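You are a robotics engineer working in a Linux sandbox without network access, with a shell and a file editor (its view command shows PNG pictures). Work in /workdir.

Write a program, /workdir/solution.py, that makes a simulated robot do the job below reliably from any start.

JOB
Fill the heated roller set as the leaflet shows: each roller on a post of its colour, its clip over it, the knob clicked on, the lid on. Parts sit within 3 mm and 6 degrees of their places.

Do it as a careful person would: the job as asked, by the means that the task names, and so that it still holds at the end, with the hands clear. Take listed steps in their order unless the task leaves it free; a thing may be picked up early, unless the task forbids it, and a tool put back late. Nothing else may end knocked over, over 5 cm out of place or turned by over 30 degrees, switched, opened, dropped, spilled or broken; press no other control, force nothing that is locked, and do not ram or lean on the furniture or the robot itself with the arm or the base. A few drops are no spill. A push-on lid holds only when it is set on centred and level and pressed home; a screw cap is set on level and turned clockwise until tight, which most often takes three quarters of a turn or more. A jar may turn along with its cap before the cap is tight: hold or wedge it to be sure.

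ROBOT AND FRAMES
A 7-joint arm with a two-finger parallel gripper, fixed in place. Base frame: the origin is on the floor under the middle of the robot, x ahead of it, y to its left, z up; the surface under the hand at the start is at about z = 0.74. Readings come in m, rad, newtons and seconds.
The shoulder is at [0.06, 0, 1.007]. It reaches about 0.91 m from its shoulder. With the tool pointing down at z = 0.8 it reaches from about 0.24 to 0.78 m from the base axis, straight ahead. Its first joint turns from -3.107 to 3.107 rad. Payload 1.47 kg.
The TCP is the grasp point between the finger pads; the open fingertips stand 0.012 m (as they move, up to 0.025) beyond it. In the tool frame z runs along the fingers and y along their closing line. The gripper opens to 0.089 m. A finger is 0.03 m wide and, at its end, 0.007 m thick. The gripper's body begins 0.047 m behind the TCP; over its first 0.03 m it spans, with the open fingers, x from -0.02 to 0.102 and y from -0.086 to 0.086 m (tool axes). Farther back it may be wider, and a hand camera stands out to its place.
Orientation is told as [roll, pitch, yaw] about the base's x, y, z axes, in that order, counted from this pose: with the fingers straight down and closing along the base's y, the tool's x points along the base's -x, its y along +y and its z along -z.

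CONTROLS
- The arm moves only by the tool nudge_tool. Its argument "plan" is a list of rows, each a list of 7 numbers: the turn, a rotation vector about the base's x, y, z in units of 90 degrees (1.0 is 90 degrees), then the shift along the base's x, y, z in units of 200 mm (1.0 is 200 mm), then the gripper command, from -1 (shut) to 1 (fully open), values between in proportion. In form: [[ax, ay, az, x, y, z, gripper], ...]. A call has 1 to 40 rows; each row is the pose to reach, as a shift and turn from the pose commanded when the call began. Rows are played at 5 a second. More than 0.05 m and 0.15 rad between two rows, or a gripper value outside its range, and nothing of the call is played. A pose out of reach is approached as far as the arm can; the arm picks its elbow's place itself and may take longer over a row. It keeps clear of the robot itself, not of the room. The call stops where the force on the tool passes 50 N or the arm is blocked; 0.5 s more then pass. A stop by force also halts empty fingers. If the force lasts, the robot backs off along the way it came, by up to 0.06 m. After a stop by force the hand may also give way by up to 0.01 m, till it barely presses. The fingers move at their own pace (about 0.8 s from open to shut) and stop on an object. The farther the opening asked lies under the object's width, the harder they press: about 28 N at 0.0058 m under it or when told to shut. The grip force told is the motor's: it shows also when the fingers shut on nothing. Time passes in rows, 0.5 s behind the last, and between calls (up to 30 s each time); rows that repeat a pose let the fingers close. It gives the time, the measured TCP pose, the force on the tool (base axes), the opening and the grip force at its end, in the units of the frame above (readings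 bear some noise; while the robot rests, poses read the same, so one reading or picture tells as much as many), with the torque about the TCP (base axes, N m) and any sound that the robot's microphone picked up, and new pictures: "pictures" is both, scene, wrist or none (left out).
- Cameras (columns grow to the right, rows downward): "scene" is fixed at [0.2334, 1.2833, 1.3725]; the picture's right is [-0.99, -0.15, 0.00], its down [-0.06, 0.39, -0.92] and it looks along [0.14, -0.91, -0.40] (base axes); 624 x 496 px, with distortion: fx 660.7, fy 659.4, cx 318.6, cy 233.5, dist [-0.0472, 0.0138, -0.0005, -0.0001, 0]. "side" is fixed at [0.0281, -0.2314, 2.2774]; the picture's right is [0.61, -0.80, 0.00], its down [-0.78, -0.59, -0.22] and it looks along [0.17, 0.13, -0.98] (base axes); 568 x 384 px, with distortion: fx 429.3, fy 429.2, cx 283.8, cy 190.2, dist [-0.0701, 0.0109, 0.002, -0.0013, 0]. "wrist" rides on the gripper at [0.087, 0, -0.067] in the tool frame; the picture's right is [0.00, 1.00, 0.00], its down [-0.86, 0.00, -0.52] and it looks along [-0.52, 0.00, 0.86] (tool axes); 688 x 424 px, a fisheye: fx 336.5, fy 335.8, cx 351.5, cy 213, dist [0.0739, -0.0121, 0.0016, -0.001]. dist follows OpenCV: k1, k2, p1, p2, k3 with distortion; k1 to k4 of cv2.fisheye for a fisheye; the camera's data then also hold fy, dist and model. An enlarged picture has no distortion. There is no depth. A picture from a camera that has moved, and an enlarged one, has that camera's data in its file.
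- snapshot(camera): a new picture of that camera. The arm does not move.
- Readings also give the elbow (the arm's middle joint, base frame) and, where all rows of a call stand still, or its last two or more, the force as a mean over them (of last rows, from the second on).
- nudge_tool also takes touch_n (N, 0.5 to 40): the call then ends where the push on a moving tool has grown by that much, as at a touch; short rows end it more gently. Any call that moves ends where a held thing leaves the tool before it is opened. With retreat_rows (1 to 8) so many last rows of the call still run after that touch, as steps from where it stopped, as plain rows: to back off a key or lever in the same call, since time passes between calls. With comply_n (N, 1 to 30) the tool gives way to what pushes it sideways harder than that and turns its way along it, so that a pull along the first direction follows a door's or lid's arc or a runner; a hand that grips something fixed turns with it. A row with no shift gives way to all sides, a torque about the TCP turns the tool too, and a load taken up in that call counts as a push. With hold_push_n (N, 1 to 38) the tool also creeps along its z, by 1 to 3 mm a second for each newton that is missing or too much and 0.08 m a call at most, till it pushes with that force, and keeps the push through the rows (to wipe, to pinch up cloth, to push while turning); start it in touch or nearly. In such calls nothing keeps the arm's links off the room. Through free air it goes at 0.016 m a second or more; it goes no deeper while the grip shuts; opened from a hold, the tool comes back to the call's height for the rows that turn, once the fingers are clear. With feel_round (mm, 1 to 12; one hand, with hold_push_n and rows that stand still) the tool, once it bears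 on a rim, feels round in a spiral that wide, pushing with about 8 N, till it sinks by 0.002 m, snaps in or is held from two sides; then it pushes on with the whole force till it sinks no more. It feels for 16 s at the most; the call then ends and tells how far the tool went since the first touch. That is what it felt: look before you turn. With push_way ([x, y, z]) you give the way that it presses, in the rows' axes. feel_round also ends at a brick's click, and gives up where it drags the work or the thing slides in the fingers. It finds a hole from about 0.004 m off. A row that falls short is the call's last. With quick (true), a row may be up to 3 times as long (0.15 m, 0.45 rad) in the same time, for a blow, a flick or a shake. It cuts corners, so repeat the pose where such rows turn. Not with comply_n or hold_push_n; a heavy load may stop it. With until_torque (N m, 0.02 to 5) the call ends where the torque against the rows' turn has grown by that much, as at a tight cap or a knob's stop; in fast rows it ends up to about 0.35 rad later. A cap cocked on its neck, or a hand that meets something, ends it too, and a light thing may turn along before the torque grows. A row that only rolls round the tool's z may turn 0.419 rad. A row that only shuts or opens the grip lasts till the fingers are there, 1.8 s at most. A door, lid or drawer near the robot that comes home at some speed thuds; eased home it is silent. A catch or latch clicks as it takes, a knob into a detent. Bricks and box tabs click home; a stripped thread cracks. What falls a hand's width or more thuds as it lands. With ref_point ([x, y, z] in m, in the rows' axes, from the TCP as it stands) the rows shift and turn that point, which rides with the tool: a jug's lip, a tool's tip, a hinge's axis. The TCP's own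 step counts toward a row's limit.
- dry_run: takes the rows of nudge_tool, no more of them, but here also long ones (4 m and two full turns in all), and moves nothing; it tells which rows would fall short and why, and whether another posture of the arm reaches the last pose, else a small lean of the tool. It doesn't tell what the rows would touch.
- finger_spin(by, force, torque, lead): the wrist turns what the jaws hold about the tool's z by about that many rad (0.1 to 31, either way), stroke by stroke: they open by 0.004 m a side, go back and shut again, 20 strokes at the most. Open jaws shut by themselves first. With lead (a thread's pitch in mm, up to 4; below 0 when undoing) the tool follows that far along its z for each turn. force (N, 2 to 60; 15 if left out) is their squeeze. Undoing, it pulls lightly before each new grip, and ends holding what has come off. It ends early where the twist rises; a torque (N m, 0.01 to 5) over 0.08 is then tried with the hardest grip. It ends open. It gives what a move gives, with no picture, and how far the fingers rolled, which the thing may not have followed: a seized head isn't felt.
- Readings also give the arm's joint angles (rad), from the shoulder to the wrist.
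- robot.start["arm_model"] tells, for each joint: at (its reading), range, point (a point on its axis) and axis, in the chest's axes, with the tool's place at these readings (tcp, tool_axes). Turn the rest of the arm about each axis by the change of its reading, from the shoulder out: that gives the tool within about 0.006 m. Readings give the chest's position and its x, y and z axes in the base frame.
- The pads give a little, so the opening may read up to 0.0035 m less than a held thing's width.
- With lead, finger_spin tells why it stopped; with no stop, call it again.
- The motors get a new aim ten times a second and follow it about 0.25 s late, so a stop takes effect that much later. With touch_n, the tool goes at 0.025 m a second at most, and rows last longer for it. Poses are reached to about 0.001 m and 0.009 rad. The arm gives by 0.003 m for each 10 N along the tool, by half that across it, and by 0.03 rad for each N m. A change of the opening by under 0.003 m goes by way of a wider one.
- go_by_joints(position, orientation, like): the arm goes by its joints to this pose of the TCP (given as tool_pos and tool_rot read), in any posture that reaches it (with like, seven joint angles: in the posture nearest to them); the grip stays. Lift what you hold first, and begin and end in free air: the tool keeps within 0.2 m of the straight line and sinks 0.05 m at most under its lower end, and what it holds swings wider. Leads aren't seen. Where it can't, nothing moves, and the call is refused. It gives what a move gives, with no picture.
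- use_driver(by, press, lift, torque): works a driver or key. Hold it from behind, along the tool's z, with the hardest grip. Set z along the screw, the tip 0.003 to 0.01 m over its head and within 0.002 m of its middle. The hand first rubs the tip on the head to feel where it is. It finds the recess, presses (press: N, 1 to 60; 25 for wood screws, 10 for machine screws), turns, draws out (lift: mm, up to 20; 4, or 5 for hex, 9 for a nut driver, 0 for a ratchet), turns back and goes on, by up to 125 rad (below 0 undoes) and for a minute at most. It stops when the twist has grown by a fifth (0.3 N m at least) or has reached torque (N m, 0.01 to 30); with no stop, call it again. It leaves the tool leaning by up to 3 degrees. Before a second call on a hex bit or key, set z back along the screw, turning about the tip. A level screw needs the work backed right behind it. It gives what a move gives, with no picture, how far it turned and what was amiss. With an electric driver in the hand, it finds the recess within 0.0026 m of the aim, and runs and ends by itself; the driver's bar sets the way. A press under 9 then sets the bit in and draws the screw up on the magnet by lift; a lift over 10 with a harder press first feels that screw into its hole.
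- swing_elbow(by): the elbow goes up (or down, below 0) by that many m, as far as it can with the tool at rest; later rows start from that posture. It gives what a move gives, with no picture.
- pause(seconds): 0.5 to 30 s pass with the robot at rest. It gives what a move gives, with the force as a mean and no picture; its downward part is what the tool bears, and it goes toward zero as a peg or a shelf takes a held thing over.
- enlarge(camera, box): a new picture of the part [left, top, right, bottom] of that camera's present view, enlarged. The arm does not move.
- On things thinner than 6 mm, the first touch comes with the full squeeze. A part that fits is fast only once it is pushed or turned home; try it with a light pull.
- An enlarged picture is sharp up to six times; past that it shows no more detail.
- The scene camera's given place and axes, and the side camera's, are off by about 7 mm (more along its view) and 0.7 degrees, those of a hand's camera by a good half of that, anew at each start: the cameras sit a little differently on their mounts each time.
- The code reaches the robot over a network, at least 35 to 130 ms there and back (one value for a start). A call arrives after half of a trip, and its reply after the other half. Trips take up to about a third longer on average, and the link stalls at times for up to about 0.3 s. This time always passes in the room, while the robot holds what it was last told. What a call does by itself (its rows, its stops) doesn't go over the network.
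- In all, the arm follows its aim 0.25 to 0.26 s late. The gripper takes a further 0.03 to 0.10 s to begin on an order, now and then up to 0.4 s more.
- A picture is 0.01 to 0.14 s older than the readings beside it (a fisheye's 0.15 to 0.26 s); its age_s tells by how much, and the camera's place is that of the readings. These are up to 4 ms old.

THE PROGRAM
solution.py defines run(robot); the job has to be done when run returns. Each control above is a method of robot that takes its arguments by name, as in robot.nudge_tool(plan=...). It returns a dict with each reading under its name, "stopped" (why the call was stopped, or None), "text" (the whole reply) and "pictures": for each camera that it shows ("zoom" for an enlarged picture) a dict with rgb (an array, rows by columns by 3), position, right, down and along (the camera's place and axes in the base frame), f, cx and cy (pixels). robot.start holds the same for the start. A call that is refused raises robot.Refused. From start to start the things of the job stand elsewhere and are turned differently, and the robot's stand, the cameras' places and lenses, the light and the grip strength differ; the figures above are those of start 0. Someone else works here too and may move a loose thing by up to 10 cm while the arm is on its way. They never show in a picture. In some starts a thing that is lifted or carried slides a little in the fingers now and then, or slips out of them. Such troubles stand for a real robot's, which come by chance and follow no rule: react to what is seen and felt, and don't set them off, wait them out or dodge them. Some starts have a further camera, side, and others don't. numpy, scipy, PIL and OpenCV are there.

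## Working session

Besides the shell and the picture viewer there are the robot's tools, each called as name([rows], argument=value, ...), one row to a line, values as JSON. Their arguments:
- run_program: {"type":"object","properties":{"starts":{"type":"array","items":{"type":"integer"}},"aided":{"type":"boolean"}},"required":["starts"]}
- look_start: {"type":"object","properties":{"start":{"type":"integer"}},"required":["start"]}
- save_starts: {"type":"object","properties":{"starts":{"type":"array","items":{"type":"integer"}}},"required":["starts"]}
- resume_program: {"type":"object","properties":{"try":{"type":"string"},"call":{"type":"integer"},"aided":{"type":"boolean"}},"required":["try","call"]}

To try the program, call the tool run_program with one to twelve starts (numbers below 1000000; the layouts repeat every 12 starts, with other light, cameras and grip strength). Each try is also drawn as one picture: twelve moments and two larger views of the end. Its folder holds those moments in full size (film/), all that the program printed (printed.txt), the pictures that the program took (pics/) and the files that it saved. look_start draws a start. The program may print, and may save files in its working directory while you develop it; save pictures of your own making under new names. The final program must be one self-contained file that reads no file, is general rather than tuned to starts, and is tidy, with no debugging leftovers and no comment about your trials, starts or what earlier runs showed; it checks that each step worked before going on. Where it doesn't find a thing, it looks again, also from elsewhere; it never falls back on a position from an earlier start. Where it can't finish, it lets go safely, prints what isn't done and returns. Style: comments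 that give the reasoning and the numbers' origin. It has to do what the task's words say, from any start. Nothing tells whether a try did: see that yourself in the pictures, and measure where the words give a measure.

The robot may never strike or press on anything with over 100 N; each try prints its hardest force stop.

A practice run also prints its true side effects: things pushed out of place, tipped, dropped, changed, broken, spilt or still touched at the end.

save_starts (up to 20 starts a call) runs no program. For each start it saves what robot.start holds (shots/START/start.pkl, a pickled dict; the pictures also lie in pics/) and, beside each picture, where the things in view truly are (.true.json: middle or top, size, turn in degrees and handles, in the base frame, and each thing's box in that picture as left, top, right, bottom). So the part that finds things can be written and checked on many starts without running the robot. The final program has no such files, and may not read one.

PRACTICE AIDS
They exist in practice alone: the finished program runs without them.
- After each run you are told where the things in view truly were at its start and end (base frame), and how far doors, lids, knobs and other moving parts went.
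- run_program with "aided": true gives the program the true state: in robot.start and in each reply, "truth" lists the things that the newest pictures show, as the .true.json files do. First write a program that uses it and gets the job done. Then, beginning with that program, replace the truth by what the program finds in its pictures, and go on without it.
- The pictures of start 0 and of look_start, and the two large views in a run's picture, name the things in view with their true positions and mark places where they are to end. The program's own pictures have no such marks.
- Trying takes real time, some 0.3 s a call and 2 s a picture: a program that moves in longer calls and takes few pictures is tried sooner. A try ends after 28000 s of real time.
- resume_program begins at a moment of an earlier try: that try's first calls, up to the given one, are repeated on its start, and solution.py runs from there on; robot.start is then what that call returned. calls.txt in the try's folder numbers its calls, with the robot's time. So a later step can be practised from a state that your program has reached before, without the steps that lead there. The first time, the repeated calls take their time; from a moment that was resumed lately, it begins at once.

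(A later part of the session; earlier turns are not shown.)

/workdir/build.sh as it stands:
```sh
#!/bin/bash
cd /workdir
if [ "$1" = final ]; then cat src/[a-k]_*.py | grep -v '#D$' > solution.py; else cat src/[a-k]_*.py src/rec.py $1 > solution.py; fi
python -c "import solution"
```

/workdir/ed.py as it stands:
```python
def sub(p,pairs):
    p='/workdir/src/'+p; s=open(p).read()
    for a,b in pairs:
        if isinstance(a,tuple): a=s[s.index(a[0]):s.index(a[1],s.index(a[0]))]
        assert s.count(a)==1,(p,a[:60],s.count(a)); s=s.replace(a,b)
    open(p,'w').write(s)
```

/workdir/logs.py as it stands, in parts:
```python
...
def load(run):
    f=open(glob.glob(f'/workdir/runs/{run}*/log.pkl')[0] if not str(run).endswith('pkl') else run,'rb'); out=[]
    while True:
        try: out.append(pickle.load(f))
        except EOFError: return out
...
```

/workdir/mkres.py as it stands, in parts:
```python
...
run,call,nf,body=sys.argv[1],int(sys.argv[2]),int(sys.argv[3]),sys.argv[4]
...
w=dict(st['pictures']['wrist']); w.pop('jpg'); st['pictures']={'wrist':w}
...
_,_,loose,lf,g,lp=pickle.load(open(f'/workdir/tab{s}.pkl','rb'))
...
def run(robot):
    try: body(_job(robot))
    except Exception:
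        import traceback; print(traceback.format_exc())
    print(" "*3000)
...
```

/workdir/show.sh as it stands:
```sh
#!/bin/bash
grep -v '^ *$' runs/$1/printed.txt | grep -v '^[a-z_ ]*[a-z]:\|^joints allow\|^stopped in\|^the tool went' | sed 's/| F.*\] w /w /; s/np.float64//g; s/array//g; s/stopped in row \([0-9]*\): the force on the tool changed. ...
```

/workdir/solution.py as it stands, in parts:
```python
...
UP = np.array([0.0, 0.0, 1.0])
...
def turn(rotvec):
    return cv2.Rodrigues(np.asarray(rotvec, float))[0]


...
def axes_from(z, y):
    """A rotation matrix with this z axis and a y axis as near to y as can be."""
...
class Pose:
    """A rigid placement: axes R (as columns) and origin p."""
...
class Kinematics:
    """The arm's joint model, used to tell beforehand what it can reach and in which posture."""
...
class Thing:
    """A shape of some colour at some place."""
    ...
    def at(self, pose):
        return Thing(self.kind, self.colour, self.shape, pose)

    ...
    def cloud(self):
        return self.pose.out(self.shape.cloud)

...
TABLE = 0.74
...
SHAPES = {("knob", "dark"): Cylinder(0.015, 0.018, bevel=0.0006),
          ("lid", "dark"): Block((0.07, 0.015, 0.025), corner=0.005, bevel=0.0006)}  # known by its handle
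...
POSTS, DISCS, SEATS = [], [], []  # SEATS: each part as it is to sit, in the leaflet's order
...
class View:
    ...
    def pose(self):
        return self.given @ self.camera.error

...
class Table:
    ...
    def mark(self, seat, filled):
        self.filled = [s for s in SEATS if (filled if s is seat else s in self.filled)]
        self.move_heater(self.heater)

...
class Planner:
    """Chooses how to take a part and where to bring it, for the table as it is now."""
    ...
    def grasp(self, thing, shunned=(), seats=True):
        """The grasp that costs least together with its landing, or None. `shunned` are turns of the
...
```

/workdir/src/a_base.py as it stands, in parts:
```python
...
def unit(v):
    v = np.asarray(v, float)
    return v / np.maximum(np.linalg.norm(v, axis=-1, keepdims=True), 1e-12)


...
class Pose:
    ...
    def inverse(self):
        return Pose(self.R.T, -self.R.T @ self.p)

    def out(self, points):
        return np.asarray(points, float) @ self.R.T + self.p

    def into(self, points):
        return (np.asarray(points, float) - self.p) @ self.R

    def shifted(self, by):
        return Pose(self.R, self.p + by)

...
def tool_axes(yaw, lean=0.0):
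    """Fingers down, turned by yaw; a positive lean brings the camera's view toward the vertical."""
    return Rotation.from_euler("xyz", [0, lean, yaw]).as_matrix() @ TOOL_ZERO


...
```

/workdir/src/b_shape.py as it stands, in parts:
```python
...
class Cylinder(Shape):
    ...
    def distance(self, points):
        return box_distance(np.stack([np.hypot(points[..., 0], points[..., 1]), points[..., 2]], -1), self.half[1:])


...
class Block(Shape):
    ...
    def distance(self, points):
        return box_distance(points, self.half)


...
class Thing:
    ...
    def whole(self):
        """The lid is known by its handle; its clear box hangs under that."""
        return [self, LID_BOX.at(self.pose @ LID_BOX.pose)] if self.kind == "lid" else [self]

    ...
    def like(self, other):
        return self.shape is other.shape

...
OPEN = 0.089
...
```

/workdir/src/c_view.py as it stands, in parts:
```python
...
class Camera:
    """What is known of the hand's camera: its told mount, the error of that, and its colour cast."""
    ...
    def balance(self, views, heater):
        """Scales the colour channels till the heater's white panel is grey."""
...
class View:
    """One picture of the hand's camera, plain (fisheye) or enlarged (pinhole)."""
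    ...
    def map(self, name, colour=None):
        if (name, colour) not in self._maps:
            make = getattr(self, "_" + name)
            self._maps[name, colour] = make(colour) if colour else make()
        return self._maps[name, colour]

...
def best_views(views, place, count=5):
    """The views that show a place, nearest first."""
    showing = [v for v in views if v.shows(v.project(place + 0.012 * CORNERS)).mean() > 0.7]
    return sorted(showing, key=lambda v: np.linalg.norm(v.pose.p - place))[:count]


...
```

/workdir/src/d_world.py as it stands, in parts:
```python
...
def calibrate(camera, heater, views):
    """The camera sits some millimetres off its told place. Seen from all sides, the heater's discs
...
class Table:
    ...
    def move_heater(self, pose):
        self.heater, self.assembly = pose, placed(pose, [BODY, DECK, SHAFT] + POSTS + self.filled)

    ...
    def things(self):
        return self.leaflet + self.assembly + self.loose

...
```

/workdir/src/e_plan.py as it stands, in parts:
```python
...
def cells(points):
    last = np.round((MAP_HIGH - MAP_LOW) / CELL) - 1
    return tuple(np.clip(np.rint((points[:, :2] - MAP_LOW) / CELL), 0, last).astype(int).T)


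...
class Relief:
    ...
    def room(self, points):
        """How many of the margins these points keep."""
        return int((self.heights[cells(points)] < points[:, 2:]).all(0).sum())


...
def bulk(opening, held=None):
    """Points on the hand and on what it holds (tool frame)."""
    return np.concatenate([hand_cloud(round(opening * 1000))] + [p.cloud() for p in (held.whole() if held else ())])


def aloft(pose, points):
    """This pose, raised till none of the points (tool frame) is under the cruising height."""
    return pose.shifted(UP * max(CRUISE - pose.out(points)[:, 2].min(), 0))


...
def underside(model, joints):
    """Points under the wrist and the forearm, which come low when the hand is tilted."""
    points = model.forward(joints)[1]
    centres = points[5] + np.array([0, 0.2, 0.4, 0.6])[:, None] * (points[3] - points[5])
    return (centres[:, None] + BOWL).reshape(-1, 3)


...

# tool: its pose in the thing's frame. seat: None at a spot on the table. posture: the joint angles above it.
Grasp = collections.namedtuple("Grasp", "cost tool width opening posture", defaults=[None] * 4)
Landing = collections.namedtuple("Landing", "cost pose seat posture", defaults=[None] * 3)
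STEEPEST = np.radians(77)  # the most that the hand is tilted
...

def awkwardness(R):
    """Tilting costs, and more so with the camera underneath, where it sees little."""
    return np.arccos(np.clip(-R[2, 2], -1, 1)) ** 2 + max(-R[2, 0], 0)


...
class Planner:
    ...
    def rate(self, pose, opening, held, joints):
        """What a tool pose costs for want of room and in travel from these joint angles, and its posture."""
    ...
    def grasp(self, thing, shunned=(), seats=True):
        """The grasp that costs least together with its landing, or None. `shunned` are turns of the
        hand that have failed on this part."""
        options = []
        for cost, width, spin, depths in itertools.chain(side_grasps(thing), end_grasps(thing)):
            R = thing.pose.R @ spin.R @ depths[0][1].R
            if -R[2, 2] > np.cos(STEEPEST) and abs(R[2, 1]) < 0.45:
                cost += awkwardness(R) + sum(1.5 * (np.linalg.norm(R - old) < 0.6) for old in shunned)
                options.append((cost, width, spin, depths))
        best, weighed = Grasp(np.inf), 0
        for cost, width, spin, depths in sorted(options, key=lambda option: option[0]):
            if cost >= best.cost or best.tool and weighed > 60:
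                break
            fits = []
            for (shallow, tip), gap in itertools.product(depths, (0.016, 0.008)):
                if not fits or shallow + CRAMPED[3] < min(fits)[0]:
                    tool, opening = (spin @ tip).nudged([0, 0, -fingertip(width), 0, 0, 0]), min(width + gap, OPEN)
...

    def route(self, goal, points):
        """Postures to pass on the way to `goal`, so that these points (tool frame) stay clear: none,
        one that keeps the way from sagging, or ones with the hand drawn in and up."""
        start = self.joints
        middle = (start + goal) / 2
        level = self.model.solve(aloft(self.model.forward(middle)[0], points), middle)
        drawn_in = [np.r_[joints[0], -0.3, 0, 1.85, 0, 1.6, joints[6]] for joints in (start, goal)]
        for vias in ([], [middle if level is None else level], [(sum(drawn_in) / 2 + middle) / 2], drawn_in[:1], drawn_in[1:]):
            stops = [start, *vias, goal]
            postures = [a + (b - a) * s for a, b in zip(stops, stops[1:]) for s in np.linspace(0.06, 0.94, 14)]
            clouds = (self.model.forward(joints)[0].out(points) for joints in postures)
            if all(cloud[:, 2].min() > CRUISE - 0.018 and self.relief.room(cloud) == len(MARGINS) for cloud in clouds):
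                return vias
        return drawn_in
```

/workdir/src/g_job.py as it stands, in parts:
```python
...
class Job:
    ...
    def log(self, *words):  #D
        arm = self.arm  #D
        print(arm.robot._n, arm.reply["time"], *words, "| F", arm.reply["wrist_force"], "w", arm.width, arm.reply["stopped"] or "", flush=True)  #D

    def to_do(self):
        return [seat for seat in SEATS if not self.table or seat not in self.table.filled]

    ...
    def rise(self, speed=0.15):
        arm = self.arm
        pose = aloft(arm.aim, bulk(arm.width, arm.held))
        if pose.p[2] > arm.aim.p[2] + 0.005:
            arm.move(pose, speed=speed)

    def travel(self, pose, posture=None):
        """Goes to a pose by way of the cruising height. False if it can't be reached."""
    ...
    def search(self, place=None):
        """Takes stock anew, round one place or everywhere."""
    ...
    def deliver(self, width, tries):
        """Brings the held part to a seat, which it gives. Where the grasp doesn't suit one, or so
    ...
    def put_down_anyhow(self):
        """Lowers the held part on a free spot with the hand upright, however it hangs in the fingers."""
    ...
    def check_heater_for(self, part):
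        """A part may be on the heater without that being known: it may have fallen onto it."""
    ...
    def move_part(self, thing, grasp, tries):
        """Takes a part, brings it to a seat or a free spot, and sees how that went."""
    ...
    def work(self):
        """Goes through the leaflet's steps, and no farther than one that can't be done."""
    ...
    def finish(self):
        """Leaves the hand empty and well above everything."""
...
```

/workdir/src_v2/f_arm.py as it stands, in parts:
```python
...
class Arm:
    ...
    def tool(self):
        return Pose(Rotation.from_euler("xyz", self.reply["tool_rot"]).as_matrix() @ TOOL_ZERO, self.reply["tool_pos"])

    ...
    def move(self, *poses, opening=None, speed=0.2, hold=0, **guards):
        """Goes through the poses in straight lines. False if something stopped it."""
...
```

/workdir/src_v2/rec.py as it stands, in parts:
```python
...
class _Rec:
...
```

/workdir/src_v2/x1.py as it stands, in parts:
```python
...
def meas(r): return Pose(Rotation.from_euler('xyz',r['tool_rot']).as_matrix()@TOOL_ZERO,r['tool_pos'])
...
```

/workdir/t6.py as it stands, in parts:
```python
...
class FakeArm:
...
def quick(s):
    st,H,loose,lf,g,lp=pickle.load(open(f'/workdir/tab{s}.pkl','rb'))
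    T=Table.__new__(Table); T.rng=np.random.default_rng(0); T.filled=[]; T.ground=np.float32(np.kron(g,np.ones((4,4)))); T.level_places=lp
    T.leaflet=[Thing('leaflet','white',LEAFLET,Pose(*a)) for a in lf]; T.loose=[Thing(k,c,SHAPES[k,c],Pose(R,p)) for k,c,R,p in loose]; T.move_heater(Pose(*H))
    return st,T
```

View /workdir/runs/036_start67/film.png

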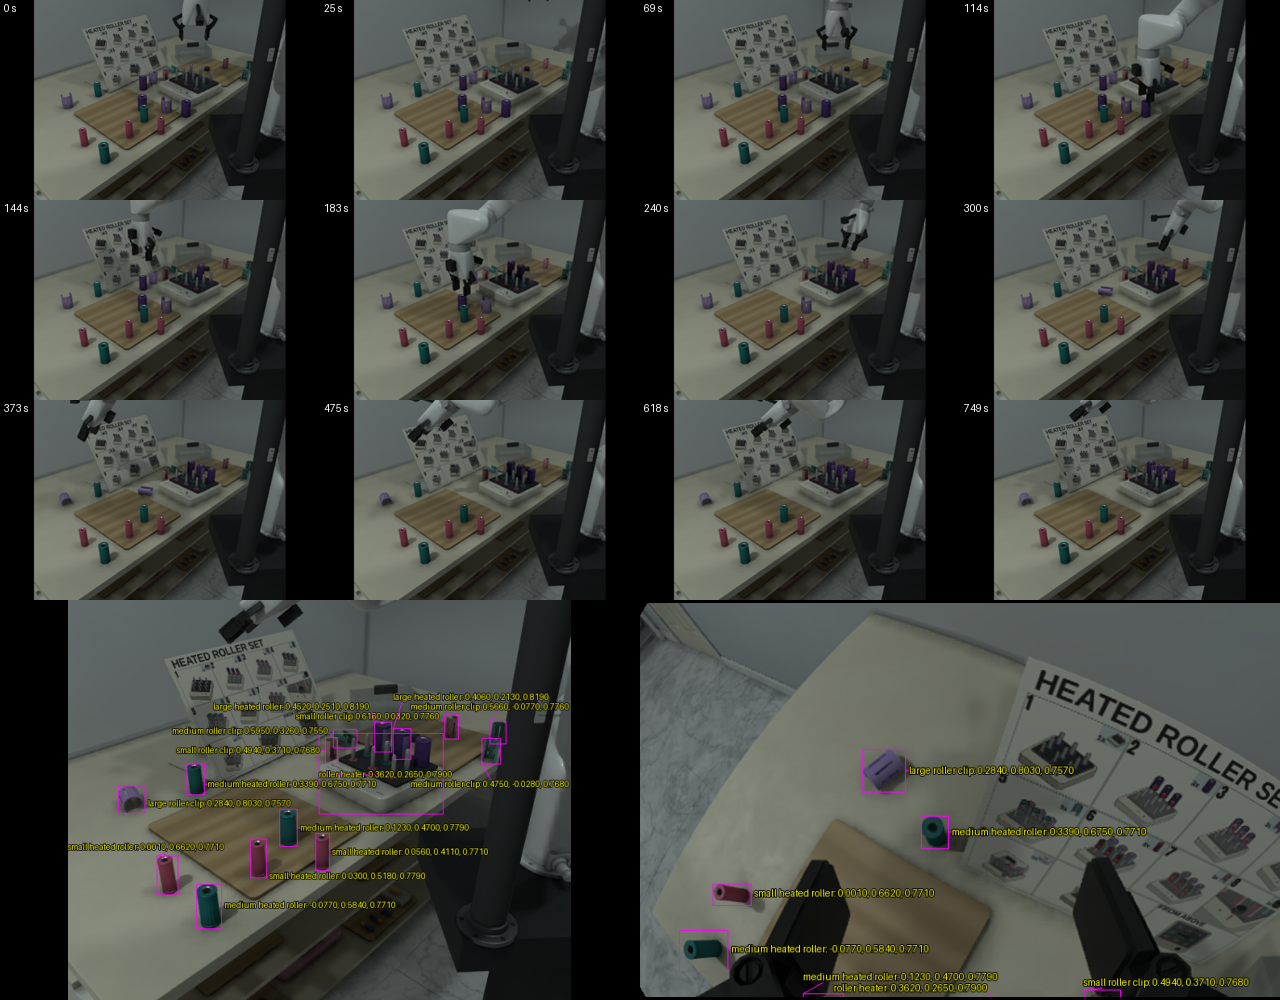

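```bash
cd /workdir && export OMP_NUM_THREADS=1 OPENBLAS_NUM_THREADS=1 && cp solution.py final_v1.py && sed -n 214,226p runs/036_start67/calls.txt; for r in 018_start19 017_start19 027_start31 032_start43 034_start55; do [ -d runs/$r ] && ./show.sh $r 130 | grep -A6 "PICK purple clip \[ *0.24"; done; cat > u44.py <<'E'
from t6 import *
st,T=quick(7); m=Kinematics(st)
T.loose=[t for t in T.loose if t.colour!='purple']
for s in SEATS[:5]: T.mark(s,True)
sh=SHAPES['clip','purple']
R=turn(np.radians(27)*UP)@axes_from([1,0,0],UP)
t=Thing('clip','purple',sh,Pose(R)); h=-t.cloud()[:,2].min()
t=t.at(Pose(R,[0.284,0.803,TABLE+h])); T.loose.append(t)
print(h,T.leaflet[0].cloud().min(0),T.leaflet[0].cloud().max(0))
def show(name):
    g=Planner(FakeArm(st),T).grasp(t)
    print(name,g and (round(g.cost,2),(t.pose@g.tool).R[:,2],g.width))
show('all'); lf=T.leaflet; T.leaflet=[]; show('no leaflet'); lo=T.loose; T.loose=[t]; show('bare'); T.leaflet=lf; show('only leaflet')
E
python u44.py
```

```text
214 346.1 s go_by_joints
215 348.8 s go_by_joints
216 350.2 s pause
217 354.5 s nudge_tool
218 355.9 s pause
219 356.0 s enlarge
220 358.6 s nudge_tool
221 360.3 s nudge_tool
222 362.4 s nudge_tool
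223 363.8 s nudge_tool
224 365.1 s nudge_tool
225 367.5 s go_by_joints
226 368.9 s pause
165 262.1 PICK purple clip [0.249 0.785 0.769] tilt 0 hand 60 cost 4.51 0.058 w 0.0888 
170 271.4   anew 0.35 0.34 [ 0.2 -0.3 -0.3] w 0.0583 
170 271.4 look [ 0.2 -0.3 -0.2] [ 0.  0. -1.] 0.35 w 0.0583 
171 273.9 down [-0.7  0.9  1.4] w 0.0583 
172 275.1 shut [-0.8  1.   1.7] 0.0416 w 0.041 
173 276.8 landing ((3.27), (0.0), ([0.406, 0.214, 0.816])) w 0.041 
173 276.8 via [ 0.81  0.17 -0.    1.66 -0.09  1.46 -0.4 ] w 0.041 
159 256.1 PICK purple clip [0.249 0.784 0.769] tilt 0 hand 30 cost 3.73 0.058 w 0.0887 
165 269.0   anew 0.38 0.38 [ 0.5 -0.2  0.2] w 0.0582 
165 269.0 look [ 0.5 -0.2  0.2] [-0.  -0.   0.4] 0.38 w 0.0582 
166 271.5 down [ 0.5 -0.2  0.5] w 0.0582 
167 272.9 shut [ 0.6 -0.2  0.8] 0.0416 w 0.0413 
168 274.7 landing ((2.5), (-0.06), ([0.451, 0.251, 0.816])) w 0.0413 
168 274.7 via [ 0.88  0.63  0.02  1.22  0.01  1.26 -0.94] w 0.0413 
159 261.7 PICK purple clip [0.249 0.784 0.769] tilt 0 hand 30 cost 3.73 0.058 w 0.0884 
165 274.3   anew 0.41 0.41 [0.7 0.  0.7] w 0.0575 
165 274.3 look [0.8 0.1 0.8] [ 0.  -0.  -1.4] 0.41 w 0.0575 
166 276.7 down [-1.5 -0.7 -1. ] w 0.0575 
167 278.4 shut [-1.5 -0.6 -0.7] 0.0416 w 0.0413 
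168 280.1 landing ((1.3), (-0.06), ([0.451, 0.251, 0.816])) w 0.0413 
168 280.1 via [ 0.88  0.63  0.    1.23  0.03  1.25 -0.95] w 0.0413 
159 272.7 PICK purple clip [0.249 0.783 0.768] tilt 0 hand 30 cost 2.53 0.058 w 0.0883 
165 285.4   anew 0.34 0.34 [1.3 0.5 0.3] w 0.0578 
165 285.4 look [1.3 0.5 0.3] [-0.   0.  -0.7] 0.34 w 0.0578 
166 288.0 down [-0.5  0.  -0.1] w 0.0578 
167 289.7 shut [ 0.5 -0.4 -0.3] 0.0416 w 0.0413 
168 291.5 landing ((1.29), (-0.06), ([0.452, 0.25 , 0.816])) w 0.0413 
168 291.5 via [ 0.88  0.63  0.01  1.23  0.02  1.25 -0.96] w 0.0413 
0.013369982281480015 [0.35 0.34 0.73] [0.79 0.76 1.01]
all None
no leaflet None
bare None
only leaflet None
```

```bash
cd /workdir && export OMP_NUM_THREADS=1 OPENBLAS_NUM_THREADS=1 && cat mkres.py b4.py src/rec.py; cat runs/036_start67/pics/252_zoom.json | head -c 600; ls runs/036_start67/pics | grep png | head -24 | tr '\n' ' '
cat > u45.py <<'E'
from t6 import *
# parts lying at random places where a fall might leave them: how often is there no grasp?
def lying(t,p,rng,T):
    gap=rng.choice([-1,1]) if t.kind=='clip' else 1
    R=turn(rng.uniform(0,np.pi)*UP)@axes_from([1,0,0],gap*UP)
    h=-t.at(Pose(R)).cloud()[:,2].min()
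    return t.at(Pose(R,[p[0],p[1],T.ground[cells(p[None])][0]+h]))
def cases(s,n):
    st,T=quick(s); rng=np.random.default_rng(s); every=list(T.loose); m=Kinematics(st)
    k=0
    while k<n:
        i=rng.integers(18); T.filled=SEATS[:i]; T.move_heater(T.heater); T.loose=list(every)
        for seat in SEATS[:i]: T.loose.remove(next(t for t in T.loose if t.like(seat)))
        c=[t for t in T.loose if t.like(SEATS[i])]; t=c[rng.integers(len(c))]; T.loose.remove(t)
        f=max(rng.uniform(-1,1),0); p=t.pose.p*(1-f)+T.heater.p*f+rng.normal(size=3)*0.05
        t=lying(t,p,rng,T); r=np.linalg.norm((p-m.shoulder)[:2])
        if r<0.2 or min(q.distance(t.cloud()).min() for o in T.things() for q in o.whole())<0: continue
        if T.leaflet[0].pose.into(p)[2]<0 and abs(T.leaflet[0].pose.into(p)[0])<0.22: continue
        T.loose.append(t); k+=1
        yield st,T,t,r
if __name__=='__main__':
  n=0
  for s in range(int(sys.argv[1]),12,2):
    for k,(st,T,t,r) in enumerate(cases(s,40)):
        P=Planner(FakeArm(st),T); g=P.grasp(t); n+=1
        if not g:
            d=sorted((round(float(min(q.distance(t.cloud()).min() for q in o.whole())),3),str(o)) for o in T.things() if o is not t)[:2]
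            g2=P.rough_grasp(t) if hasattr(P,'rough_grasp') else None
            print(s,k,t,round(r,2),[x for x in d if x[0]<0.05],g2 and round(g2.cost,2),flush=True)
  print(n)
E
(timeout 570 python u45.py 0 > /tmp/a0.txt 2>&1 &  timeout 570 python u45.py 1 > /tmp/a1.txt 2>&1; wait); cat /tmp/a0.txt /tmp/a1.txt
```

```text
# python mkres.py RUN CALL NFILLED bodyfile : dev solution that rebuilds the job's state and runs body(job)
import sys,base64,subprocess
from t6 import *
run,call,nf,body=sys.argv[1],int(sys.argv[2]),int(sys.argv[3]),sys.argv[4]
L=logs.load(f'/workdir/runs/{run}/log.pkl'); st=dict(L[0][3]); s=int(run.split('start')[1])%12
w=dict(st['pictures']['wrist']); w.pop('jpg'); st['pictures']={'wrist':w}
N=[(n,kw,r) for n,name,kw,r,dt in L if name=='note' and n<=call+1]
cal=[r for n,k,r in N if k=='cal'][-1]; H=[r for n,k,r in N if k=='down'][-1][:2]
_,_,loose,lf,g,lp=pickle.load(open(f'/workdir/tab{s}.pkl','rb'))
import zlib
blob=base64.b64encode(zlib.compress(pickle.dumps((st,cal,H,loose,lf,g,lp)))).decode()
open('/workdir/src/x9.py','w').write(f'''
def _job(robot):
    import base64,zlib
    st,cal,H,loose,lf,g,lp=_pk.loads(zlib.decompress(base64.b64decode("{blob}")))
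    st['pictures']['wrist']['rgb']=np.zeros((424,688,3),np.uint8)
    now=robot.start
    class P:
        start=st; Refused=robot.Refused
        def __getattr__(s,n): return getattr(robot,n)
    job=Job(_Rec(P())); arm=job.arm; arm.reply=now; arm.aim=arm.tool; arm.at_rest=False
    arm.opening=0.0 if now['finger_force']>5 else now['grip_width']
    arm.camera.gain=cal[0]; arm.camera.error=Pose(cal[1],cal[2]); arm.robot.note('cal',cal[:3]+tuple(H))
    T=job.table=Table.__new__(Table); T.rng=job.rng; T.filled=SEATS[:{nf}]; T.ground=np.float32(np.kron(g,np.ones((4,4)))); T.level_places=lp
    T.leaflet=[Thing('leaflet','white',LEAFLET,Pose(*a)) for a in lf]
    T.loose=[Thing(k,c,SHAPES[k,c],Pose(R,p)) for k,c,R,p in loose if any(SHAPES[k,c] is s.shape for s in SEATS[{nf}:])]; T.move_heater(Pose(*H))
    return job
'''+open(body).read()+'''
def run(robot):
    try: body(_job(robot))
    except Exception:
        import traceback; print(traceback.format_exc())
    print(" "*3000)
''')
subprocess.run(['./build.sh','src/x9.py'])
def body(job):
    job.get_to_know=lambda:None; job.check_rows=lambda:True
    job.to_do=lambda:[s for s in SEATS[:19] if s not in job.table.filled]
    try: job.work()
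    except Stuck as e: print('Stopped',e)
    job.finish(); print('left',list(map(str,job.to_do())))

# ---- development recorder
import pickle as _pk, time as _tm
class _Rec:
    def __init__(s, robot):
        s._r=robot; s.start=robot.start; s.Refused=robot.Refused; s._f=open('log.pkl','wb'); s._n=0; s._t0=_tm.time(); s._save('start',{},robot.start,0)
    def _save(s,name,kw,r,dt):
        d=dict(r); d['pictures']={c:{**{k:v for k,v in p.items() if k!='rgb'},'jpg':cv2.imencode('.jpg',p['rgb'][:,:,::-1],[cv2.IMWRITE_JPEG_QUALITY,95,cv2.IMWRITE_JPEG_SAMPLING_FACTOR,cv2.IMWRITE_JPEG_SAMPLING_FACTOR_444])[1].tobytes()} for c,p in (r.get('pictures') or {}).items()}
        _pk.dump((s._n,name,kw,d,dt),s._f); s._f.flush()
    def note(s,name,obj):
        _pk.dump((s._n,'note',name,obj,0),s._f); s._f.flush()
    def __getattr__(s,name):
        f=getattr(s._r,name)
        def call(**kw):
            t=_tm.time(); s._n+=1
            try: r=f(**kw)
            except s.Refused as e:
                print('   [refused]',s._n,name,e); s._save(name,kw,{'refused':str(e)},_tm.time()-t); raise
            s._save(name,kw,r,_tm.time()-t); return r
        return call
{"position": [0.254, 0.7886, 0.9479], "right": [0.4541, -0.8909, 0.0021], "down": [-0.8649, -0.4414, -0.2385], "along": [0.2134, 0.1065, -0.9712], "f": 1288.6, "cx": 372.1, "cy": -50.2, "age_s": 0.243}000_scene.png 000_side.png 000_wrist.png 005_wrist.png 008_wrist.png 012_wrist.png 015_wrist.png 019_wrist.png 022_wrist.png 026_wrist.png 029_wrist.png 033_wrist.png 036_wrist.png 040_wrist.png 043_wrist.png 047_wrist.png 054_zoom.png 057_zoom.png 061_zoom.png 065_zoom.png 068_zoom.png 075_zoom.png 082_wrist.png 083_zoom.png 0 19 purple clip 0.32 [(0.006, 'white body'), (0.027, 'slate deck')] None
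0 37 teal clip 0.36 [(0.003, 'white body'), (0.026, 'slate deck')] None
2 18 pink roller 0.56 [(0.005, 'white body'), (0.028, 'slate deck')] None
4 14 pink roller 0.72 [] None
4 27 pink clip 0.85 [(0.016, 'lid')] None
4 32 pink clip 0.85 [(0.03, 'lid')] None
10 13 pink clip 0.69 [(0.016, 'lid')] None
240
1 15 pink clip 0.47 [(0.027, 'white body'), (0.038, 'pink clip')] None
1 34 teal clip 0.73 [(0.0, 'lid')] None
3 25 pink roller 0.85 [] None
7 0 pink clip 0.38 [(0.002, 'white body'), (0.025, 'slate deck')] None
7 20 purple clip 0.75 [] None
9 5 pink roller 0.27 [(0.033, 'white body'), (0.034, 'pink roller')] None
9 10 pink clip 0.73 [(0.0, 'lid')] None
11 22 pink roller 0.65 [(0.025, 'white leaflet')] None
11 34 pink roller 0.64 [(0.012, 'white leaflet')] None
11 35 pink roller 0.52 [(0.018, 'white body'), (0.039, 'slate deck')] None
240
```

```bash
cd /workdir && export OMP_NUM_THREADS=1 OPENBLAS_NUM_THREADS=1 && cp -r src src_v3 && grep -n "without" src/*.py; grep -n "def grip" -A16 src/g_job.py; grep -n "def deliver" -A42 src/g_job.py; grep -n "def choose" -A75 src/g_job.py
```

```text
src/e_plan.py:147:    def __init__(self, arm, table, without=None):
src/e_plan.py:149:        self.relief = Relief(table.ground, [thing for thing in table.things() if thing is not without])
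src/g_job.py:359:        """A part may be on the heater without that being known: it may have fallen onto it."""
201:    def grip(self, thing, grasp):
202-        """Lowers the fingers round a thing and shuts them. True if they stop at its width."""
203-        arm, pose = self.arm, thing.pose @ grasp.tool
204-        arm.move(pose.shifted((arm.aim.p - pose.p - 0.005) * UP), pose, touch_n=5)
205-        self.log("down", np.round((arm.tool.p - pose.p) * 1e3, 1))  #D
206-        if np.linalg.norm(arm.tool.p - pose.p) > 0.005:
207-            return False
208-        arm.move(opening=0)
209-        self.log("shut", np.round((arm.tool.p - pose.p) * 1e3, 1), round(grasp.width, 4))  #D
210-        if abs(arm.width - grasp.width) > 0.005:
211-            arm.move(opening=grasp.opening)
212-            return False
213-        return True
214-
215-    def pick(self, thing, grasp):
216-        """True when the part is in the hand."""
217-        arm, table = self.arm, self.table
297:    def deliver(self, width, tries):
298-        """Brings the held part to a seat, which it gives. Where the grasp doesn't suit one, or so
299-        many tries have failed, it sets the part on the table to be taken anew."""
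300-        arm = self.arm
301-        for _ in range(7):
302-            self.rise()
303-            landing = Planner(arm, self.table).landing(arm.held, width, seats=tries > 0)
304-            self.log("landing", landing and (round(landing.cost, 2), landing.seat and landing.seat.pose.p[0], np.round(landing.pose.p, 3)))  #D
305-            if landing is None:
306-                break
307-            goal = self.carry_to(landing)
308-            if goal and not landing.seat:
309-                return self.set_on_table(goal, width + 0.016)
310-            if goal and self.seat_part(goal):
311-                self.let_go(width + LET_GO)
312-                return landing.seat
313-            if goal:
314-                tries, self.seats_in_doubt = tries - 1, True
315-        return self.put_down_anyhow()
316-
317-    def put_down_anyhow(self):
318-        """Lowers the held part on a free spot with the hand upright, however it hangs in the fingers."""
319-        arm = self.arm
320-        self.log("ANYHOW")  #D
321-        points = bulk(arm.width, arm.held)
322-        for spot in Planner(arm, self.table).spots:
323-            if self.travel(aloft(Pose(tool_axes(np.pi + arm.model.bearing(spot)), spot), points)):
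324-                break
325-        self.set_on_table(arm.aim.shifted((TABLE - arm.aim.out(points)[:, 2].min()) * UP), OPEN)
326-
327-    # ------------------------------------------------------------ checking
328-
329-    def check_clip(self, seat, degrees):
330-        """Sees that a clip is on, and sets it right if it is off by over 2.3 mm or so many degrees.
331-        That leaves room for the picture's own error within the 3 mm and 6 degrees allowed."""
332-        arm, table = self.arm, self.table
333-        for _ in range(3):
334-            clip = self.inspect(seat)
335-            if not clip or near(clip.pose, table.seated(seat).pose, 0.0023, np.radians(degrees)):
336-                return self.askew.discard(seat)
337-            self.askew.add(seat)
338-            table.mark(seat, False)
339-            grasp = Planner(arm, table).grasp(clip)
379:    def choose(self, things, seats=True):
380-        """The one of these things that is best to take, and the grasp for it; or None."""
381-        planner, options = Planner(self.arm, self.table), []
382-        for thing in things:
383-            shunned = [pose.R for pose in self.failed_grasps if np.linalg.norm(pose.p - thing.pose.p) < 0.05]
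384-            if grasp := planner.grasp(thing, shunned, seats):
385-                options.append((thing, grasp))
386-        return min(options, key=lambda option: option[1].cost, default=None)
387-
388-    def move_part(self, thing, grasp, tries):
389-        """Takes a part, brings it to a seat or a free spot, and sees how that went."""
390-        arm, table = self.arm, self.table
391-        try:
392-            seat = self.pick(thing, grasp) and self.deliver(grasp.width, tries)
393-        except Dropped:
394-            self.log("DROPPED", np.round(arm.tool.p, 3), arm.sounds[-8:])  #D
395-            place = arm.tool.p
396-            self.let_go(grasp.width + LET_GO)
397-            if np.linalg.norm((place - table.heater.p)[:2]) < 0.12 + 0.12 * (thing.kind == "lid"):
398-                self.check_heater_for(thing)
399-            return self.search(place)
400-        if not seat:
401-            return
402-        if seat.kind == "roller":
403-            self.inspect(seat)
404-        elif seat.kind == "clip":
405-            self.check_clip(seat, 3.3)
406-        else:
407-            self.press_home(seat)
408-
409-    def advance(self, part):
410-        """Does the next thing toward seating a part of this sort."""
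411-        table = self.table
412-        for knob in [thing for thing in table.loose if thing.kind == part.kind == "knob"]:
413-            self.examine_knob(knob)
414-        candidates = [thing for thing in table.loose if part.like(thing)]
415-        # A lid that has struck the clips may have turned them. It goes back on the table till they are checked.
416-        tries = int(table.lid_is_off()) if part.kind == "lid" else 2
417-        if not candidates:
418-            self.check_heater_for(part)
419-            for _ in range(3):
420-                if not table.free_seats(part) or any(map(part.like, table.loose)):
421-                    return
422-                self.search()
423-            if not any(map(part.like, table.loose)):
424-                raise Stuck(f"a {part} wasn't found")
425-        elif choice := self.choose(candidates, seats=tries > 0):
426-            self.move_part(*choice, tries)
427-            if self.seats_in_doubt:
428-                self.check_heater_for(part)
429-        else:  # hemmed in: clear a neighbour away, or else look at it anew
430-            self.log("NO GRASP", part)  #D
431-            place = candidates[0].pose.p
432-            neighbours = [t for t in table.loose if t not in candidates and t.whole()[-1].distance(place) < 0.07]
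433-            if choice := self.choose(neighbours, seats=False):
434-                self.move_part(*choice, tries=0)
435-            else:
436-                table.loose.remove(candidates[0])
437-                self.search(place)
438-
439-    def work(self):
440-        """Goes through the leaflet's steps, and no farther than one that can't be done."""
441-        self.get_to_know()
442-        if any(map(self.table.missing, SEATS)):  # a part that isn't known of might be knocked over
443-            self.search()
444-        efforts = collections.Counter()
445-        while self.to_do():
446-            part = self.to_do()[0]
447-            efforts[str(part)] += 1
448-            if efforts[str(part)] > (12 if part.colour == "dark" else 22):
449-                raise Stuck(f"a {part} couldn't be put on")
450-            if part.colour != "dark" or not self.table.lid_is_off() or self.check_rows():
451-                self.advance(part)
452-
453-    def finish(self):
454-        """Leaves the hand empty and well above everything."""
```

```bash
cd /workdir && export OMP_NUM_THREADS=1 OPENBLAS_NUM_THREADS=1 && python - <<'E'
from ed import sub
sub('e_plan.py',[
('''# tool: its pose in the thing's frame. seat: None at a spot on the table. posture: the joint angles above it.
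Grasp = collections.namedtuple("Grasp", "cost tool width opening posture", defaults=[None] * 4)''',
'''# tool: its pose in the thing's frame. seat: None at a spot on the table. posture: the joint angles above it.
# rough: the pads aren't square to the thing, so it may turn between them.
Grasp = collections.namedtuple("Grasp", "cost tool width opening posture rough", defaults=[None] * 5)'''),
('''def awkwardness(R):
    """Tilting costs, and more so with the camera underneath, where it sees little."""
    return np.arccos(np.clip(-R[2, 2], -1, 1)) ** 2 + max(-R[2, 0], 0)
''','''def awkwardness(R, shunned=()):
    """Tilting costs, and more so with the camera underneath, where it sees little. So does a turn of
    the hand that is like a `shunned` one, which has failed on this part."""
    return (np.arccos(np.clip(-R[2, 2], -1, 1)) ** 2 + max(-R[2, 0], 0)
            + sum(1.5 * (np.linalg.norm(R - old) < 0.6) for old in shunned))
'''),
('''        """The grasp that costs least together with its landing, or None. `shunned` are turns of the
        hand that have failed on this part."""''','''        """The grasp that costs least together with its landing, or None."""'''),
('''                cost += awkwardness(R) + sum(1.5 * (np.linalg.norm(R - old) < 0.6) for old in shunned)
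                options.append((cost, width, spin, depths))''','''                options.append((cost + awkwardness(R, shunned), width, spin, depths))'''),
('''    def route(self''','''    def rough_grasp(self, thing, shunned=()):
        """The fingers wide open round a part's middle, as square to it as room and reach allow, or
        None. They clear the part by their opening, so it must be left out of the relief."""
        best, cloud = Grasp(np.inf), thing.cloud()
        for yaw, lean, aside in itertools.product(np.radians(np.arange(0, 360, 10)), np.radians(np.arange(-45, 61, 15)),
                                                  (0, 0.01, -0.01)):
            R = tool_axes(yaw, lean)
            width, along = np.ptp(cloud @ R[:, 1]), thing.pose.R[:, 2] @ R[:, 1]
            cost = awkwardness(R, shunned) + 4 * abs(along) * np.sqrt(max(1 - along ** 2, 0)) + 50 * abs(aside)
            if cost >= best.cost:
                continue
            # The pads' lowest corner, 0.016 off their middle, goes 0.005 above the part's underside.
            corner = [aside - 0.016 * np.sign(lean), 0, 0.025]
            pose = Pose(R, thing.pose.p - R @ corner)
            pose.p[2] = cloud[:, 2].min() + 0.005 + 0.025 * np.cos(lean) + 0.016 * abs(np.sin(lean))
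            opening = min(width + 0.012, OPEN)
            sweep = np.concatenate([bulk(gap) for gap in np.linspace(2 * thing.shape.half[0], opening, 4)])
            if self.relief.room(pose.out(sweep)):
                more, posture = self.rate(pose, opening, thing.at(pose.inverse() @ thing.pose), self.joints)
                if cost + more < best.cost:
                    best = Grasp(cost + more, thing.pose.inverse() @ pose, width, opening, posture, rough=True)
        return best if best.tool else None

    def route(self'''),
])
sub('g_job.py',[
('''        if abs(arm.width - grasp.width) > 0.005:
''','''        if not (0.012 if grasp.rough else grasp.width - 0.005) < arm.width < grasp.width + 0.005:
'''),
('''    def deliver(self, width, tries):''','''    def deliver(self, grasp, tries):'''),
('''        arm = self.arm
        for _ in range(7):
            self.rise()
            landing = Planner(arm, self.table).landing(arm.held, width, seats=tries > 0)
''','''        arm, width = self.arm, grasp.width
        for _ in range(7):
            self.rise()
            landing = None if grasp.rough else Planner(arm, self.table).landing(arm.held, width, seats=tries > 0)
'''),
('''        return self.put_down_anyhow()
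''','''        self.put_down_anyhow()
        return self.search(arm.tool.p)
'''),
('self.deliver(grasp.width, tries)','self.deliver(grasp, tries)'),
('''    def choose(self, things''','''    def shunned(self, thing):
        """The turns of the hand that have failed on this thing."""
        return [pose.R for pose in self.failed_grasps if np.linalg.norm(pose.p - thing.pose.p) < 0.05]

    def choose(self, things'''),
('''        planner, options = Planner(self.arm, self.table), []
        for thing in things:
            shunned = [pose.R for pose in self.failed_grasps if np.linalg.norm(pose.p - thing.pose.p) < 0.05]
            if grasp := planner.grasp(thing, shunned, seats):
                options.append((thing, grasp))
''','''        planner = Planner(self.arm, self.table)
        options = [(thing, grasp) for thing in things if (grasp := planner.grasp(thing, self.shunned(thing), seats))]
'''),
('''    def advance(self, part):''','''    def set_free(self, thing):
        """For a thing that the pads can't be set square to. Clears a neighbour away, or takes the
        thing out into the open with a rough grasp, or else looks at it anew."""
        table, place = self.table, thing.pose.p
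        neighbours = [t for t in table.loose if not t.like(thing) and t.whole()[-1].distance(place) < 0.07]
        choice = self.choose(neighbours, seats=False)
        if not choice and thing.kind != "lid":  # the lid would sweep things over as it turned
            if grasp := Planner(self.arm, table, without=thing).rough_grasp(thing, self.shunned(thing)):
                choice = thing, grasp
        if choice:
            self.move_part(*choice, tries=0)
        else:
            table.loose.remove(thing)
            self.search(place)

    def advance(self, part):'''),
(('''        else:  # hemmed in''','''    def work(self)'''),'''        else:
            self.log("NO GRASP", part)  #D
            self.set_free(candidates[0])

'''),
])
E
sed -i 's/g2=P.rough_grasp(t) if hasattr(P,.rough_grasp.) else None/t0=time.time(); g2=Planner(FakeArm(st),T,t).rough_grasp(t)/; s/g2 and round(g2.cost,2)/g2 and (round(g2.cost,2),round(g2.width,3),round(np.degrees(np.arcsin(abs(g2.tool.R[2,1])))),round(np.degrees(np.arccos(-(t.pose@g2.tool).R[2,2]*.99999)))),round(time.time()-t0,1)/' u45.py
cat >> u44.py <<'E'
T.loose=lo; g=Planner(FakeArm(st),T,t).rough_grasp(t); print(g.cost,g.width,g.opening,(t.pose@g.tool).R,(t.pose@g.tool).p,np.degrees(np.arcsin(g.tool.R[2,1])))
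E
./build.sh; python u44.py | tail -4; (timeout 550 python u45.py 0 > /tmp/a0.txt 2>&1 &  timeout 550 python u45.py 1 > /tmp/a1.txt 2>&1; wait); cat /tmp/a0.txt /tmp/a1.txt | sed 's/np.float64//g'
```

```text
only leaflet None
1.3714234177111948 0.04446747499700643 0.056467474997006425 [[ 0.43  0.5   0.75]
 [ 0.25 -0.87  0.43]
 [ 0.87  0.   -0.5 ]] [0.27 0.8  0.77] 3.00000000000002
0 19 purple clip 0.32 [(0.006, 'white body'), (0.027, 'slate deck')] ((1.98), (0.065), 75, 30) 0.5
0 37 teal clip 0.36 [(0.003, 'white body'), (0.026, 'slate deck')] ((2.02), (0.066), 55, 0) 0.4
2 18 pink roller 0.56 [(0.005, 'white body'), (0.028, 'slate deck')] None 0.7
4 14 pink roller 0.72 [] ((2.27), (0.05), 28, 15) 0.4
4 27 pink clip 0.85 [(0.016, 'lid')] None 0.6
4 32 pink clip 0.85 [(0.03, 'lid')] ((2.71), (0.058), 39, 45) 0.6
10 13 pink clip 0.69 [(0.016, 'lid')] ((2.0), (0.039), 11, 45) 0.4
240
1 15 pink clip 0.47 [(0.027, 'white body'), (0.038, 'pink clip')] ((2.13), (0.062), 50, 15) 0.6
1 34 teal clip 0.73 [(0.0, 'lid')] None 0.7
3 25 pink roller 0.85 [] ((1.56), (0.03), 6, 60) 0.6
7 0 pink clip 0.38 [(0.002, 'white body'), (0.025, 'slate deck')] ((1.91), (0.036), 7, 60) 0.5
7 20 purple clip 0.75 [] ((1.69), (0.064), 77, 30) 0.3
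9 5 pink roller 0.27 [(0.033, 'white body'), (0.034, 'pink roller')] ((2.54), (0.053), 32, 15) 0.5
9 10 pink clip 0.73 [(0.0, 'lid')] ((1.78), (0.056), 90, 60) 0.3
11 22 pink roller 0.65 [(0.025, 'white leaflet')] ((0.59), (0.064), 84, 15) 0.2
11 34 pink roller 0.64 [(0.012, 'white leaflet')] ((1.67), (0.066), 69, 30) 0.3
11 35 pink roller 0.52 [(0.018, 'white body'), (0.039, 'slate deck')] ((0.8), (0.062), 89, 15) 0.3
240
```

save_starts(starts=[67])

```text
shots/67: start.pkl, pics/000_scene.true.json, pics/000_wrist.true.json, pics/000_side.true.json
```

```bash
cd /workdir && export OMP_NUM_THREADS=1 OPENBLAS_NUM_THREADS=1 && python - <<'E'
s=open('mkres.py').read()
a=s.index("L=logs.load"); b=s.index("_,_,loose")
new='''S=int(run.split('start')[1]); s=S%12
st=pickle.load(open(f'/workdir/shots/{S}/start.pkl','rb')); w=dict(st['pictures']['wrist']); cam=Camera(w,meas(st)); w.pop('rgb'); st['pictures']={'wrist':w}
V=[]
for f in sorted(glob.glob(f'/workdir/runs/{run}/pics/*.json'))[:24]:
    if f.endswith('wrist.json') or f.endswith('zoom.json'):
        p=json.load(open(f)); p['rgb']=cv2.imread(f[:-4]+'png')[:,:,::-1]; V.append(View(p,cam,0.089))
sv=[v for v in V if v.dist is not None][1:14]; close=[v for v in V if v.dist is None][:5]
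Hh=quick(s)[1].heater; cam.balance(close,Hh); Hh,e=calibrate(cam,Hh,close+best_views(sv,Hh.p,7)); print('cal',e,Hh.p,cam.error.p*1e3)
H=(Hh.R,Hh.p); cal=(cam.gain,cam.error.R,cam.error.p)+H
'''
open('mkres2.py','w').write(s[:a]+new+s[b:])
E
cat > b5.py <<'E'
def body(job):
    T=job.table; T.loose=[t for t in T.loose if t.colour!='purple']
    job.rise(); job.check_heater_for(SEATS[3]); job.search(np.array([0.28,0.8,0.76]))
    job.get_to_know=lambda:None
    job.to_do=lambda:[s for s in SEATS[:6] if s not in job.table.filled]
    try: job.work()
    except Stuck as e: print('Stopped',e)
    job.finish(); print('left',list(map(str,job.to_do())))
E
sleep 20; ls shots/67; python mkres2.py 036_start67 261 3 b5.py
```

```text
pics
start.pkl
cal 0.00014799157467700573 [0.37 0.25 0.79] [ 2.91 -0.52  2.07]
```

resume_program(try="036_start67", call=261)

```text
start 67: the program ran to its end; ended at 569 s after 87 calls; force stops 0; side effects: none; picture: runs/038_start67/film.png
truly, at the start (base frame, m): roller heater middle [0.363, 0.266, 0.79], turned -141.0 degrees; small heated roller middle [0.001, 0.662, 0.771], turned 146.0 degrees; small roller clip middle [0.616, 0.032, 0.776], turned 127.0 degrees; small heated roller middle [0.03, 0.518, 0.779], turned -178.0 degrees; small roller clip middle [0.64, -0.143, 0.768], turned -9.0 degrees; small heated roller middle [0.056, 0.411, 0.771], turned 82.0 degrees; small roller clip middle [0.494, 0.371, 0.768], turned -55.0 degrees; medium heated roller middle [0.339, 0.675, 0.771], turned 79.0 degrees; medium roller clip middle [0.566, -0.077, 0.776], turned -97.0 degrees; medium heated roller middle [-0.077, 0.584, 0.771], turned -35.0 degrees; medium roller clip middle [0.475, -0.028, 0.768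], turned -118.0 degrees; medium heated roller middle [0.123, 0.47, 0.779], turned -36.0 degrees; medium roller clip middle [0.595, 0.326, 0.755], turned -56.0 degrees; large heated roller middle [0.398, 0.478, 0.771], turned 124.0 degrees; large roller clip middle [0.247, 0.783, 0.768], turned 114.0 degrees; large heated roller middle [0.165, 0.311, 0.771], turned 155.0 degrees
truly, at the end (base frame, m): roller heater middle [0.362, 0.265, 0.79], turned -141.0 degrees; small heated roller middle [0.001, 0.662, 0.771], turned 146.0 degrees; small roller clip middle [0.616, 0.032, 0.776], turned 127.0 degrees; small heated roller middle [0.03, 0.518, 0.779], turned -178.0 degrees; small roller clip middle [0.64, -0.143, 0.768], turned -9.0 degrees; small heated roller middle [0.056, 0.411, 0.771], turned 82.0 degrees; small roller clip middle [0.494, 0.371, 0.768], turned -55.0 degrees; medium heated roller middle [0.339, 0.675, 0.771], turned 79.0 degrees; medium roller clip middle [0.566, -0.077, 0.776], turned -97.0 degrees; medium heated roller middle [-0.077, 0.584, 0.771], turned -35.0 degrees; medium roller clip middle [0.475, -0.028, 0.768], turned -118.0 degrees; medium heated roller middle [0.123, 0.47, 0.779], turned -36.0 degrees; medium roller clip middle [0.595, 0.326, 0.755], turned -56.0 degrees; large heated roller middle [0.452, 0.251, 0.819], turned 84.0 degrees; large roller clip middle [0.36, 0.173, 0.816], turned -142.0 degrees; large heated roller middle [0.406, 0.213, 0.819], turned 150.0 degrees
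```

```bash
cd /workdir && ./show.sh 038_start67 130 | grep -v heater
```

```text
   ring [-3.2  2.7  0.3 -0.5 -1. ] -1.6 99
5 441.7 inspected purple clip -0.06 True w 0.0889 
   ring [-3.1  1.5  0.3 -1.4  0.3] -0.1 99
9 445.0 inspected purple clip 0.0 True w 0.0889 
   ring [-0.1  0.1 -2.2 -0.4  0.1] 51.8 118
   ring [-0.2  0.2 -2.2 -0.3 -0.5] 147.5 109
   ring [-0.2  0.1 -2.2 -0.7 -0. ] 72.9 117
23 464.0 inspected purple clip 0.06 False w 0.0889 
23 464.0 SEARCH [0.28 0.8  0.76] w 0.0889 
   saw purple clip [0.2841 0.8044 0.7524] 90 0.89 1
36 479.7 NO GRASP purple clip w 0.0889 
36 479.7 PICK purple clip [0.284 0.804 0.752] tilt 90 hand 45 cost 1.58 0.065 w 0.0889 
42 493.6 look [ 0.2 -0.4  1.3] [-2.9 -0.7  0.3] 0.98 w 0.0646 
43 496.0 down [-0.8 -0.7  0.5] w 0.0646 
44 497.8 shut [-0.8 -0.8  0.5] 0.053 w 0.0411 
45 499.6 landing None w 0.0411 
45 499.6 ANYHOW w 0.0411 
48 509.9 lowered [-0.2 -0.5  3.6]  w 0.0411 TOUCH
50 513.2 SEARCH [0.268  0.517  0.8974] w 0.0885 
   doubted purple clip [0.265 0.509 0.774] 0.1
   saw purple clip [0.2575 0.4952 0.7616] 89 0.92 1
63 528.3 PICK purple clip [0.258 0.495 0.762] tilt 89 hand 16 cost 4.57 0.058 w 0.0885 
68 539.6 look [ 0.2  0.6 -0.3] [-0.5 -3.6  0.4] 0.76 w 0.0574 
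69 542.3 down [ 0.3 -1.  -0.3] w 0.0574 
70 544.0 shut [ 0.1 -0.3 -0.4] 0.0416 w 0.0411 
71 545.6 landing ((3.99), (0.06), ([0.359, 0.175, 0.816])) w 0.0411 
71 545.6 via [ 0.56  0.37 -0.01  1.74  0.4   1.71 -1.25] w 0.0411 
77 554.0 in hand [-0.8  0.9  0.4] [-0.  -0.3 -0.4] 0.77 w 0.0411 
78 559.3 lowered [-0.7  0.8  1.2]  w 0.0411 TOUCH
   ring [-2.6  2.6  0.3  0.2 -1.5] -0.9 99
86 567.6 inspected purple clip 0.06 True w 0.0884 
left []
```

```bash
cd /workdir && cat > src/x4.py <<'E'

# ---- practice harness: lets go of parts on the way, to exercise the recovery
class _Clumsy(Job):
    def __init__(s, robot):
        super().__init__(robot); s.dice=np.random.default_rng(int(abs(robot.start['pictures']['wrist']['rgb'].sum())%100000)); s.given_up=set(); s.last=False
    def to_do(s): return [q for q in super().to_do() if q not in s.given_up]
    def check_rows(s): return True
    def carry_to(s, landing):
        arm=s.arm
        if landing.seat and not s.last and s.dice.random()<0.6:
            s.last=True
            above=aloft(landing.pose@arm.held.pose.inverse(),bulk(arm.width,arm.held)); back=arm.aim.p-above.p; back[2]=0
            if s.dice.random()<0.75:
                pose=above.shifted(unit(back)*min(s.dice.uniform(0.02,0.16),np.linalg.norm(back)))
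                s.travel(pose,landing.posture); way=-unit(back)*0.03
            else: way=0.03*UP
            s.log('LETTING FALL',arm.held)
            arm.held=None; arm.move(arm.aim.shifted(way),opening=arm.width+0.012,speed=0.1)
            raise Dropped
        return super().carry_to(landing)
    def seat_part(s,goal):
        ok=super().seat_part(goal); s.last=s.last and not ok; return ok
def run(robot):
    job=_Clumsy(_Rec(robot))
    for _ in range(6):
        try: job.work(); break
        except Stuck as e:
            job.log('GIVEN UP',e); seat=job.to_do()[0]; job.last=False
            job.given_up|={q for q in SEATS if np.allclose(q.pose.p[:2],seat.pose.p[:2])}
            job.get_to_know=lambda:None
        except Exception:
            import traceback; print('Error',traceback.format_exc()); break
    job.finish(); print('done; given up',[str(q) for q in job.given_up]); print(' '*3000)
E
./build.sh src/x4.py
```

```text
(no output)
```

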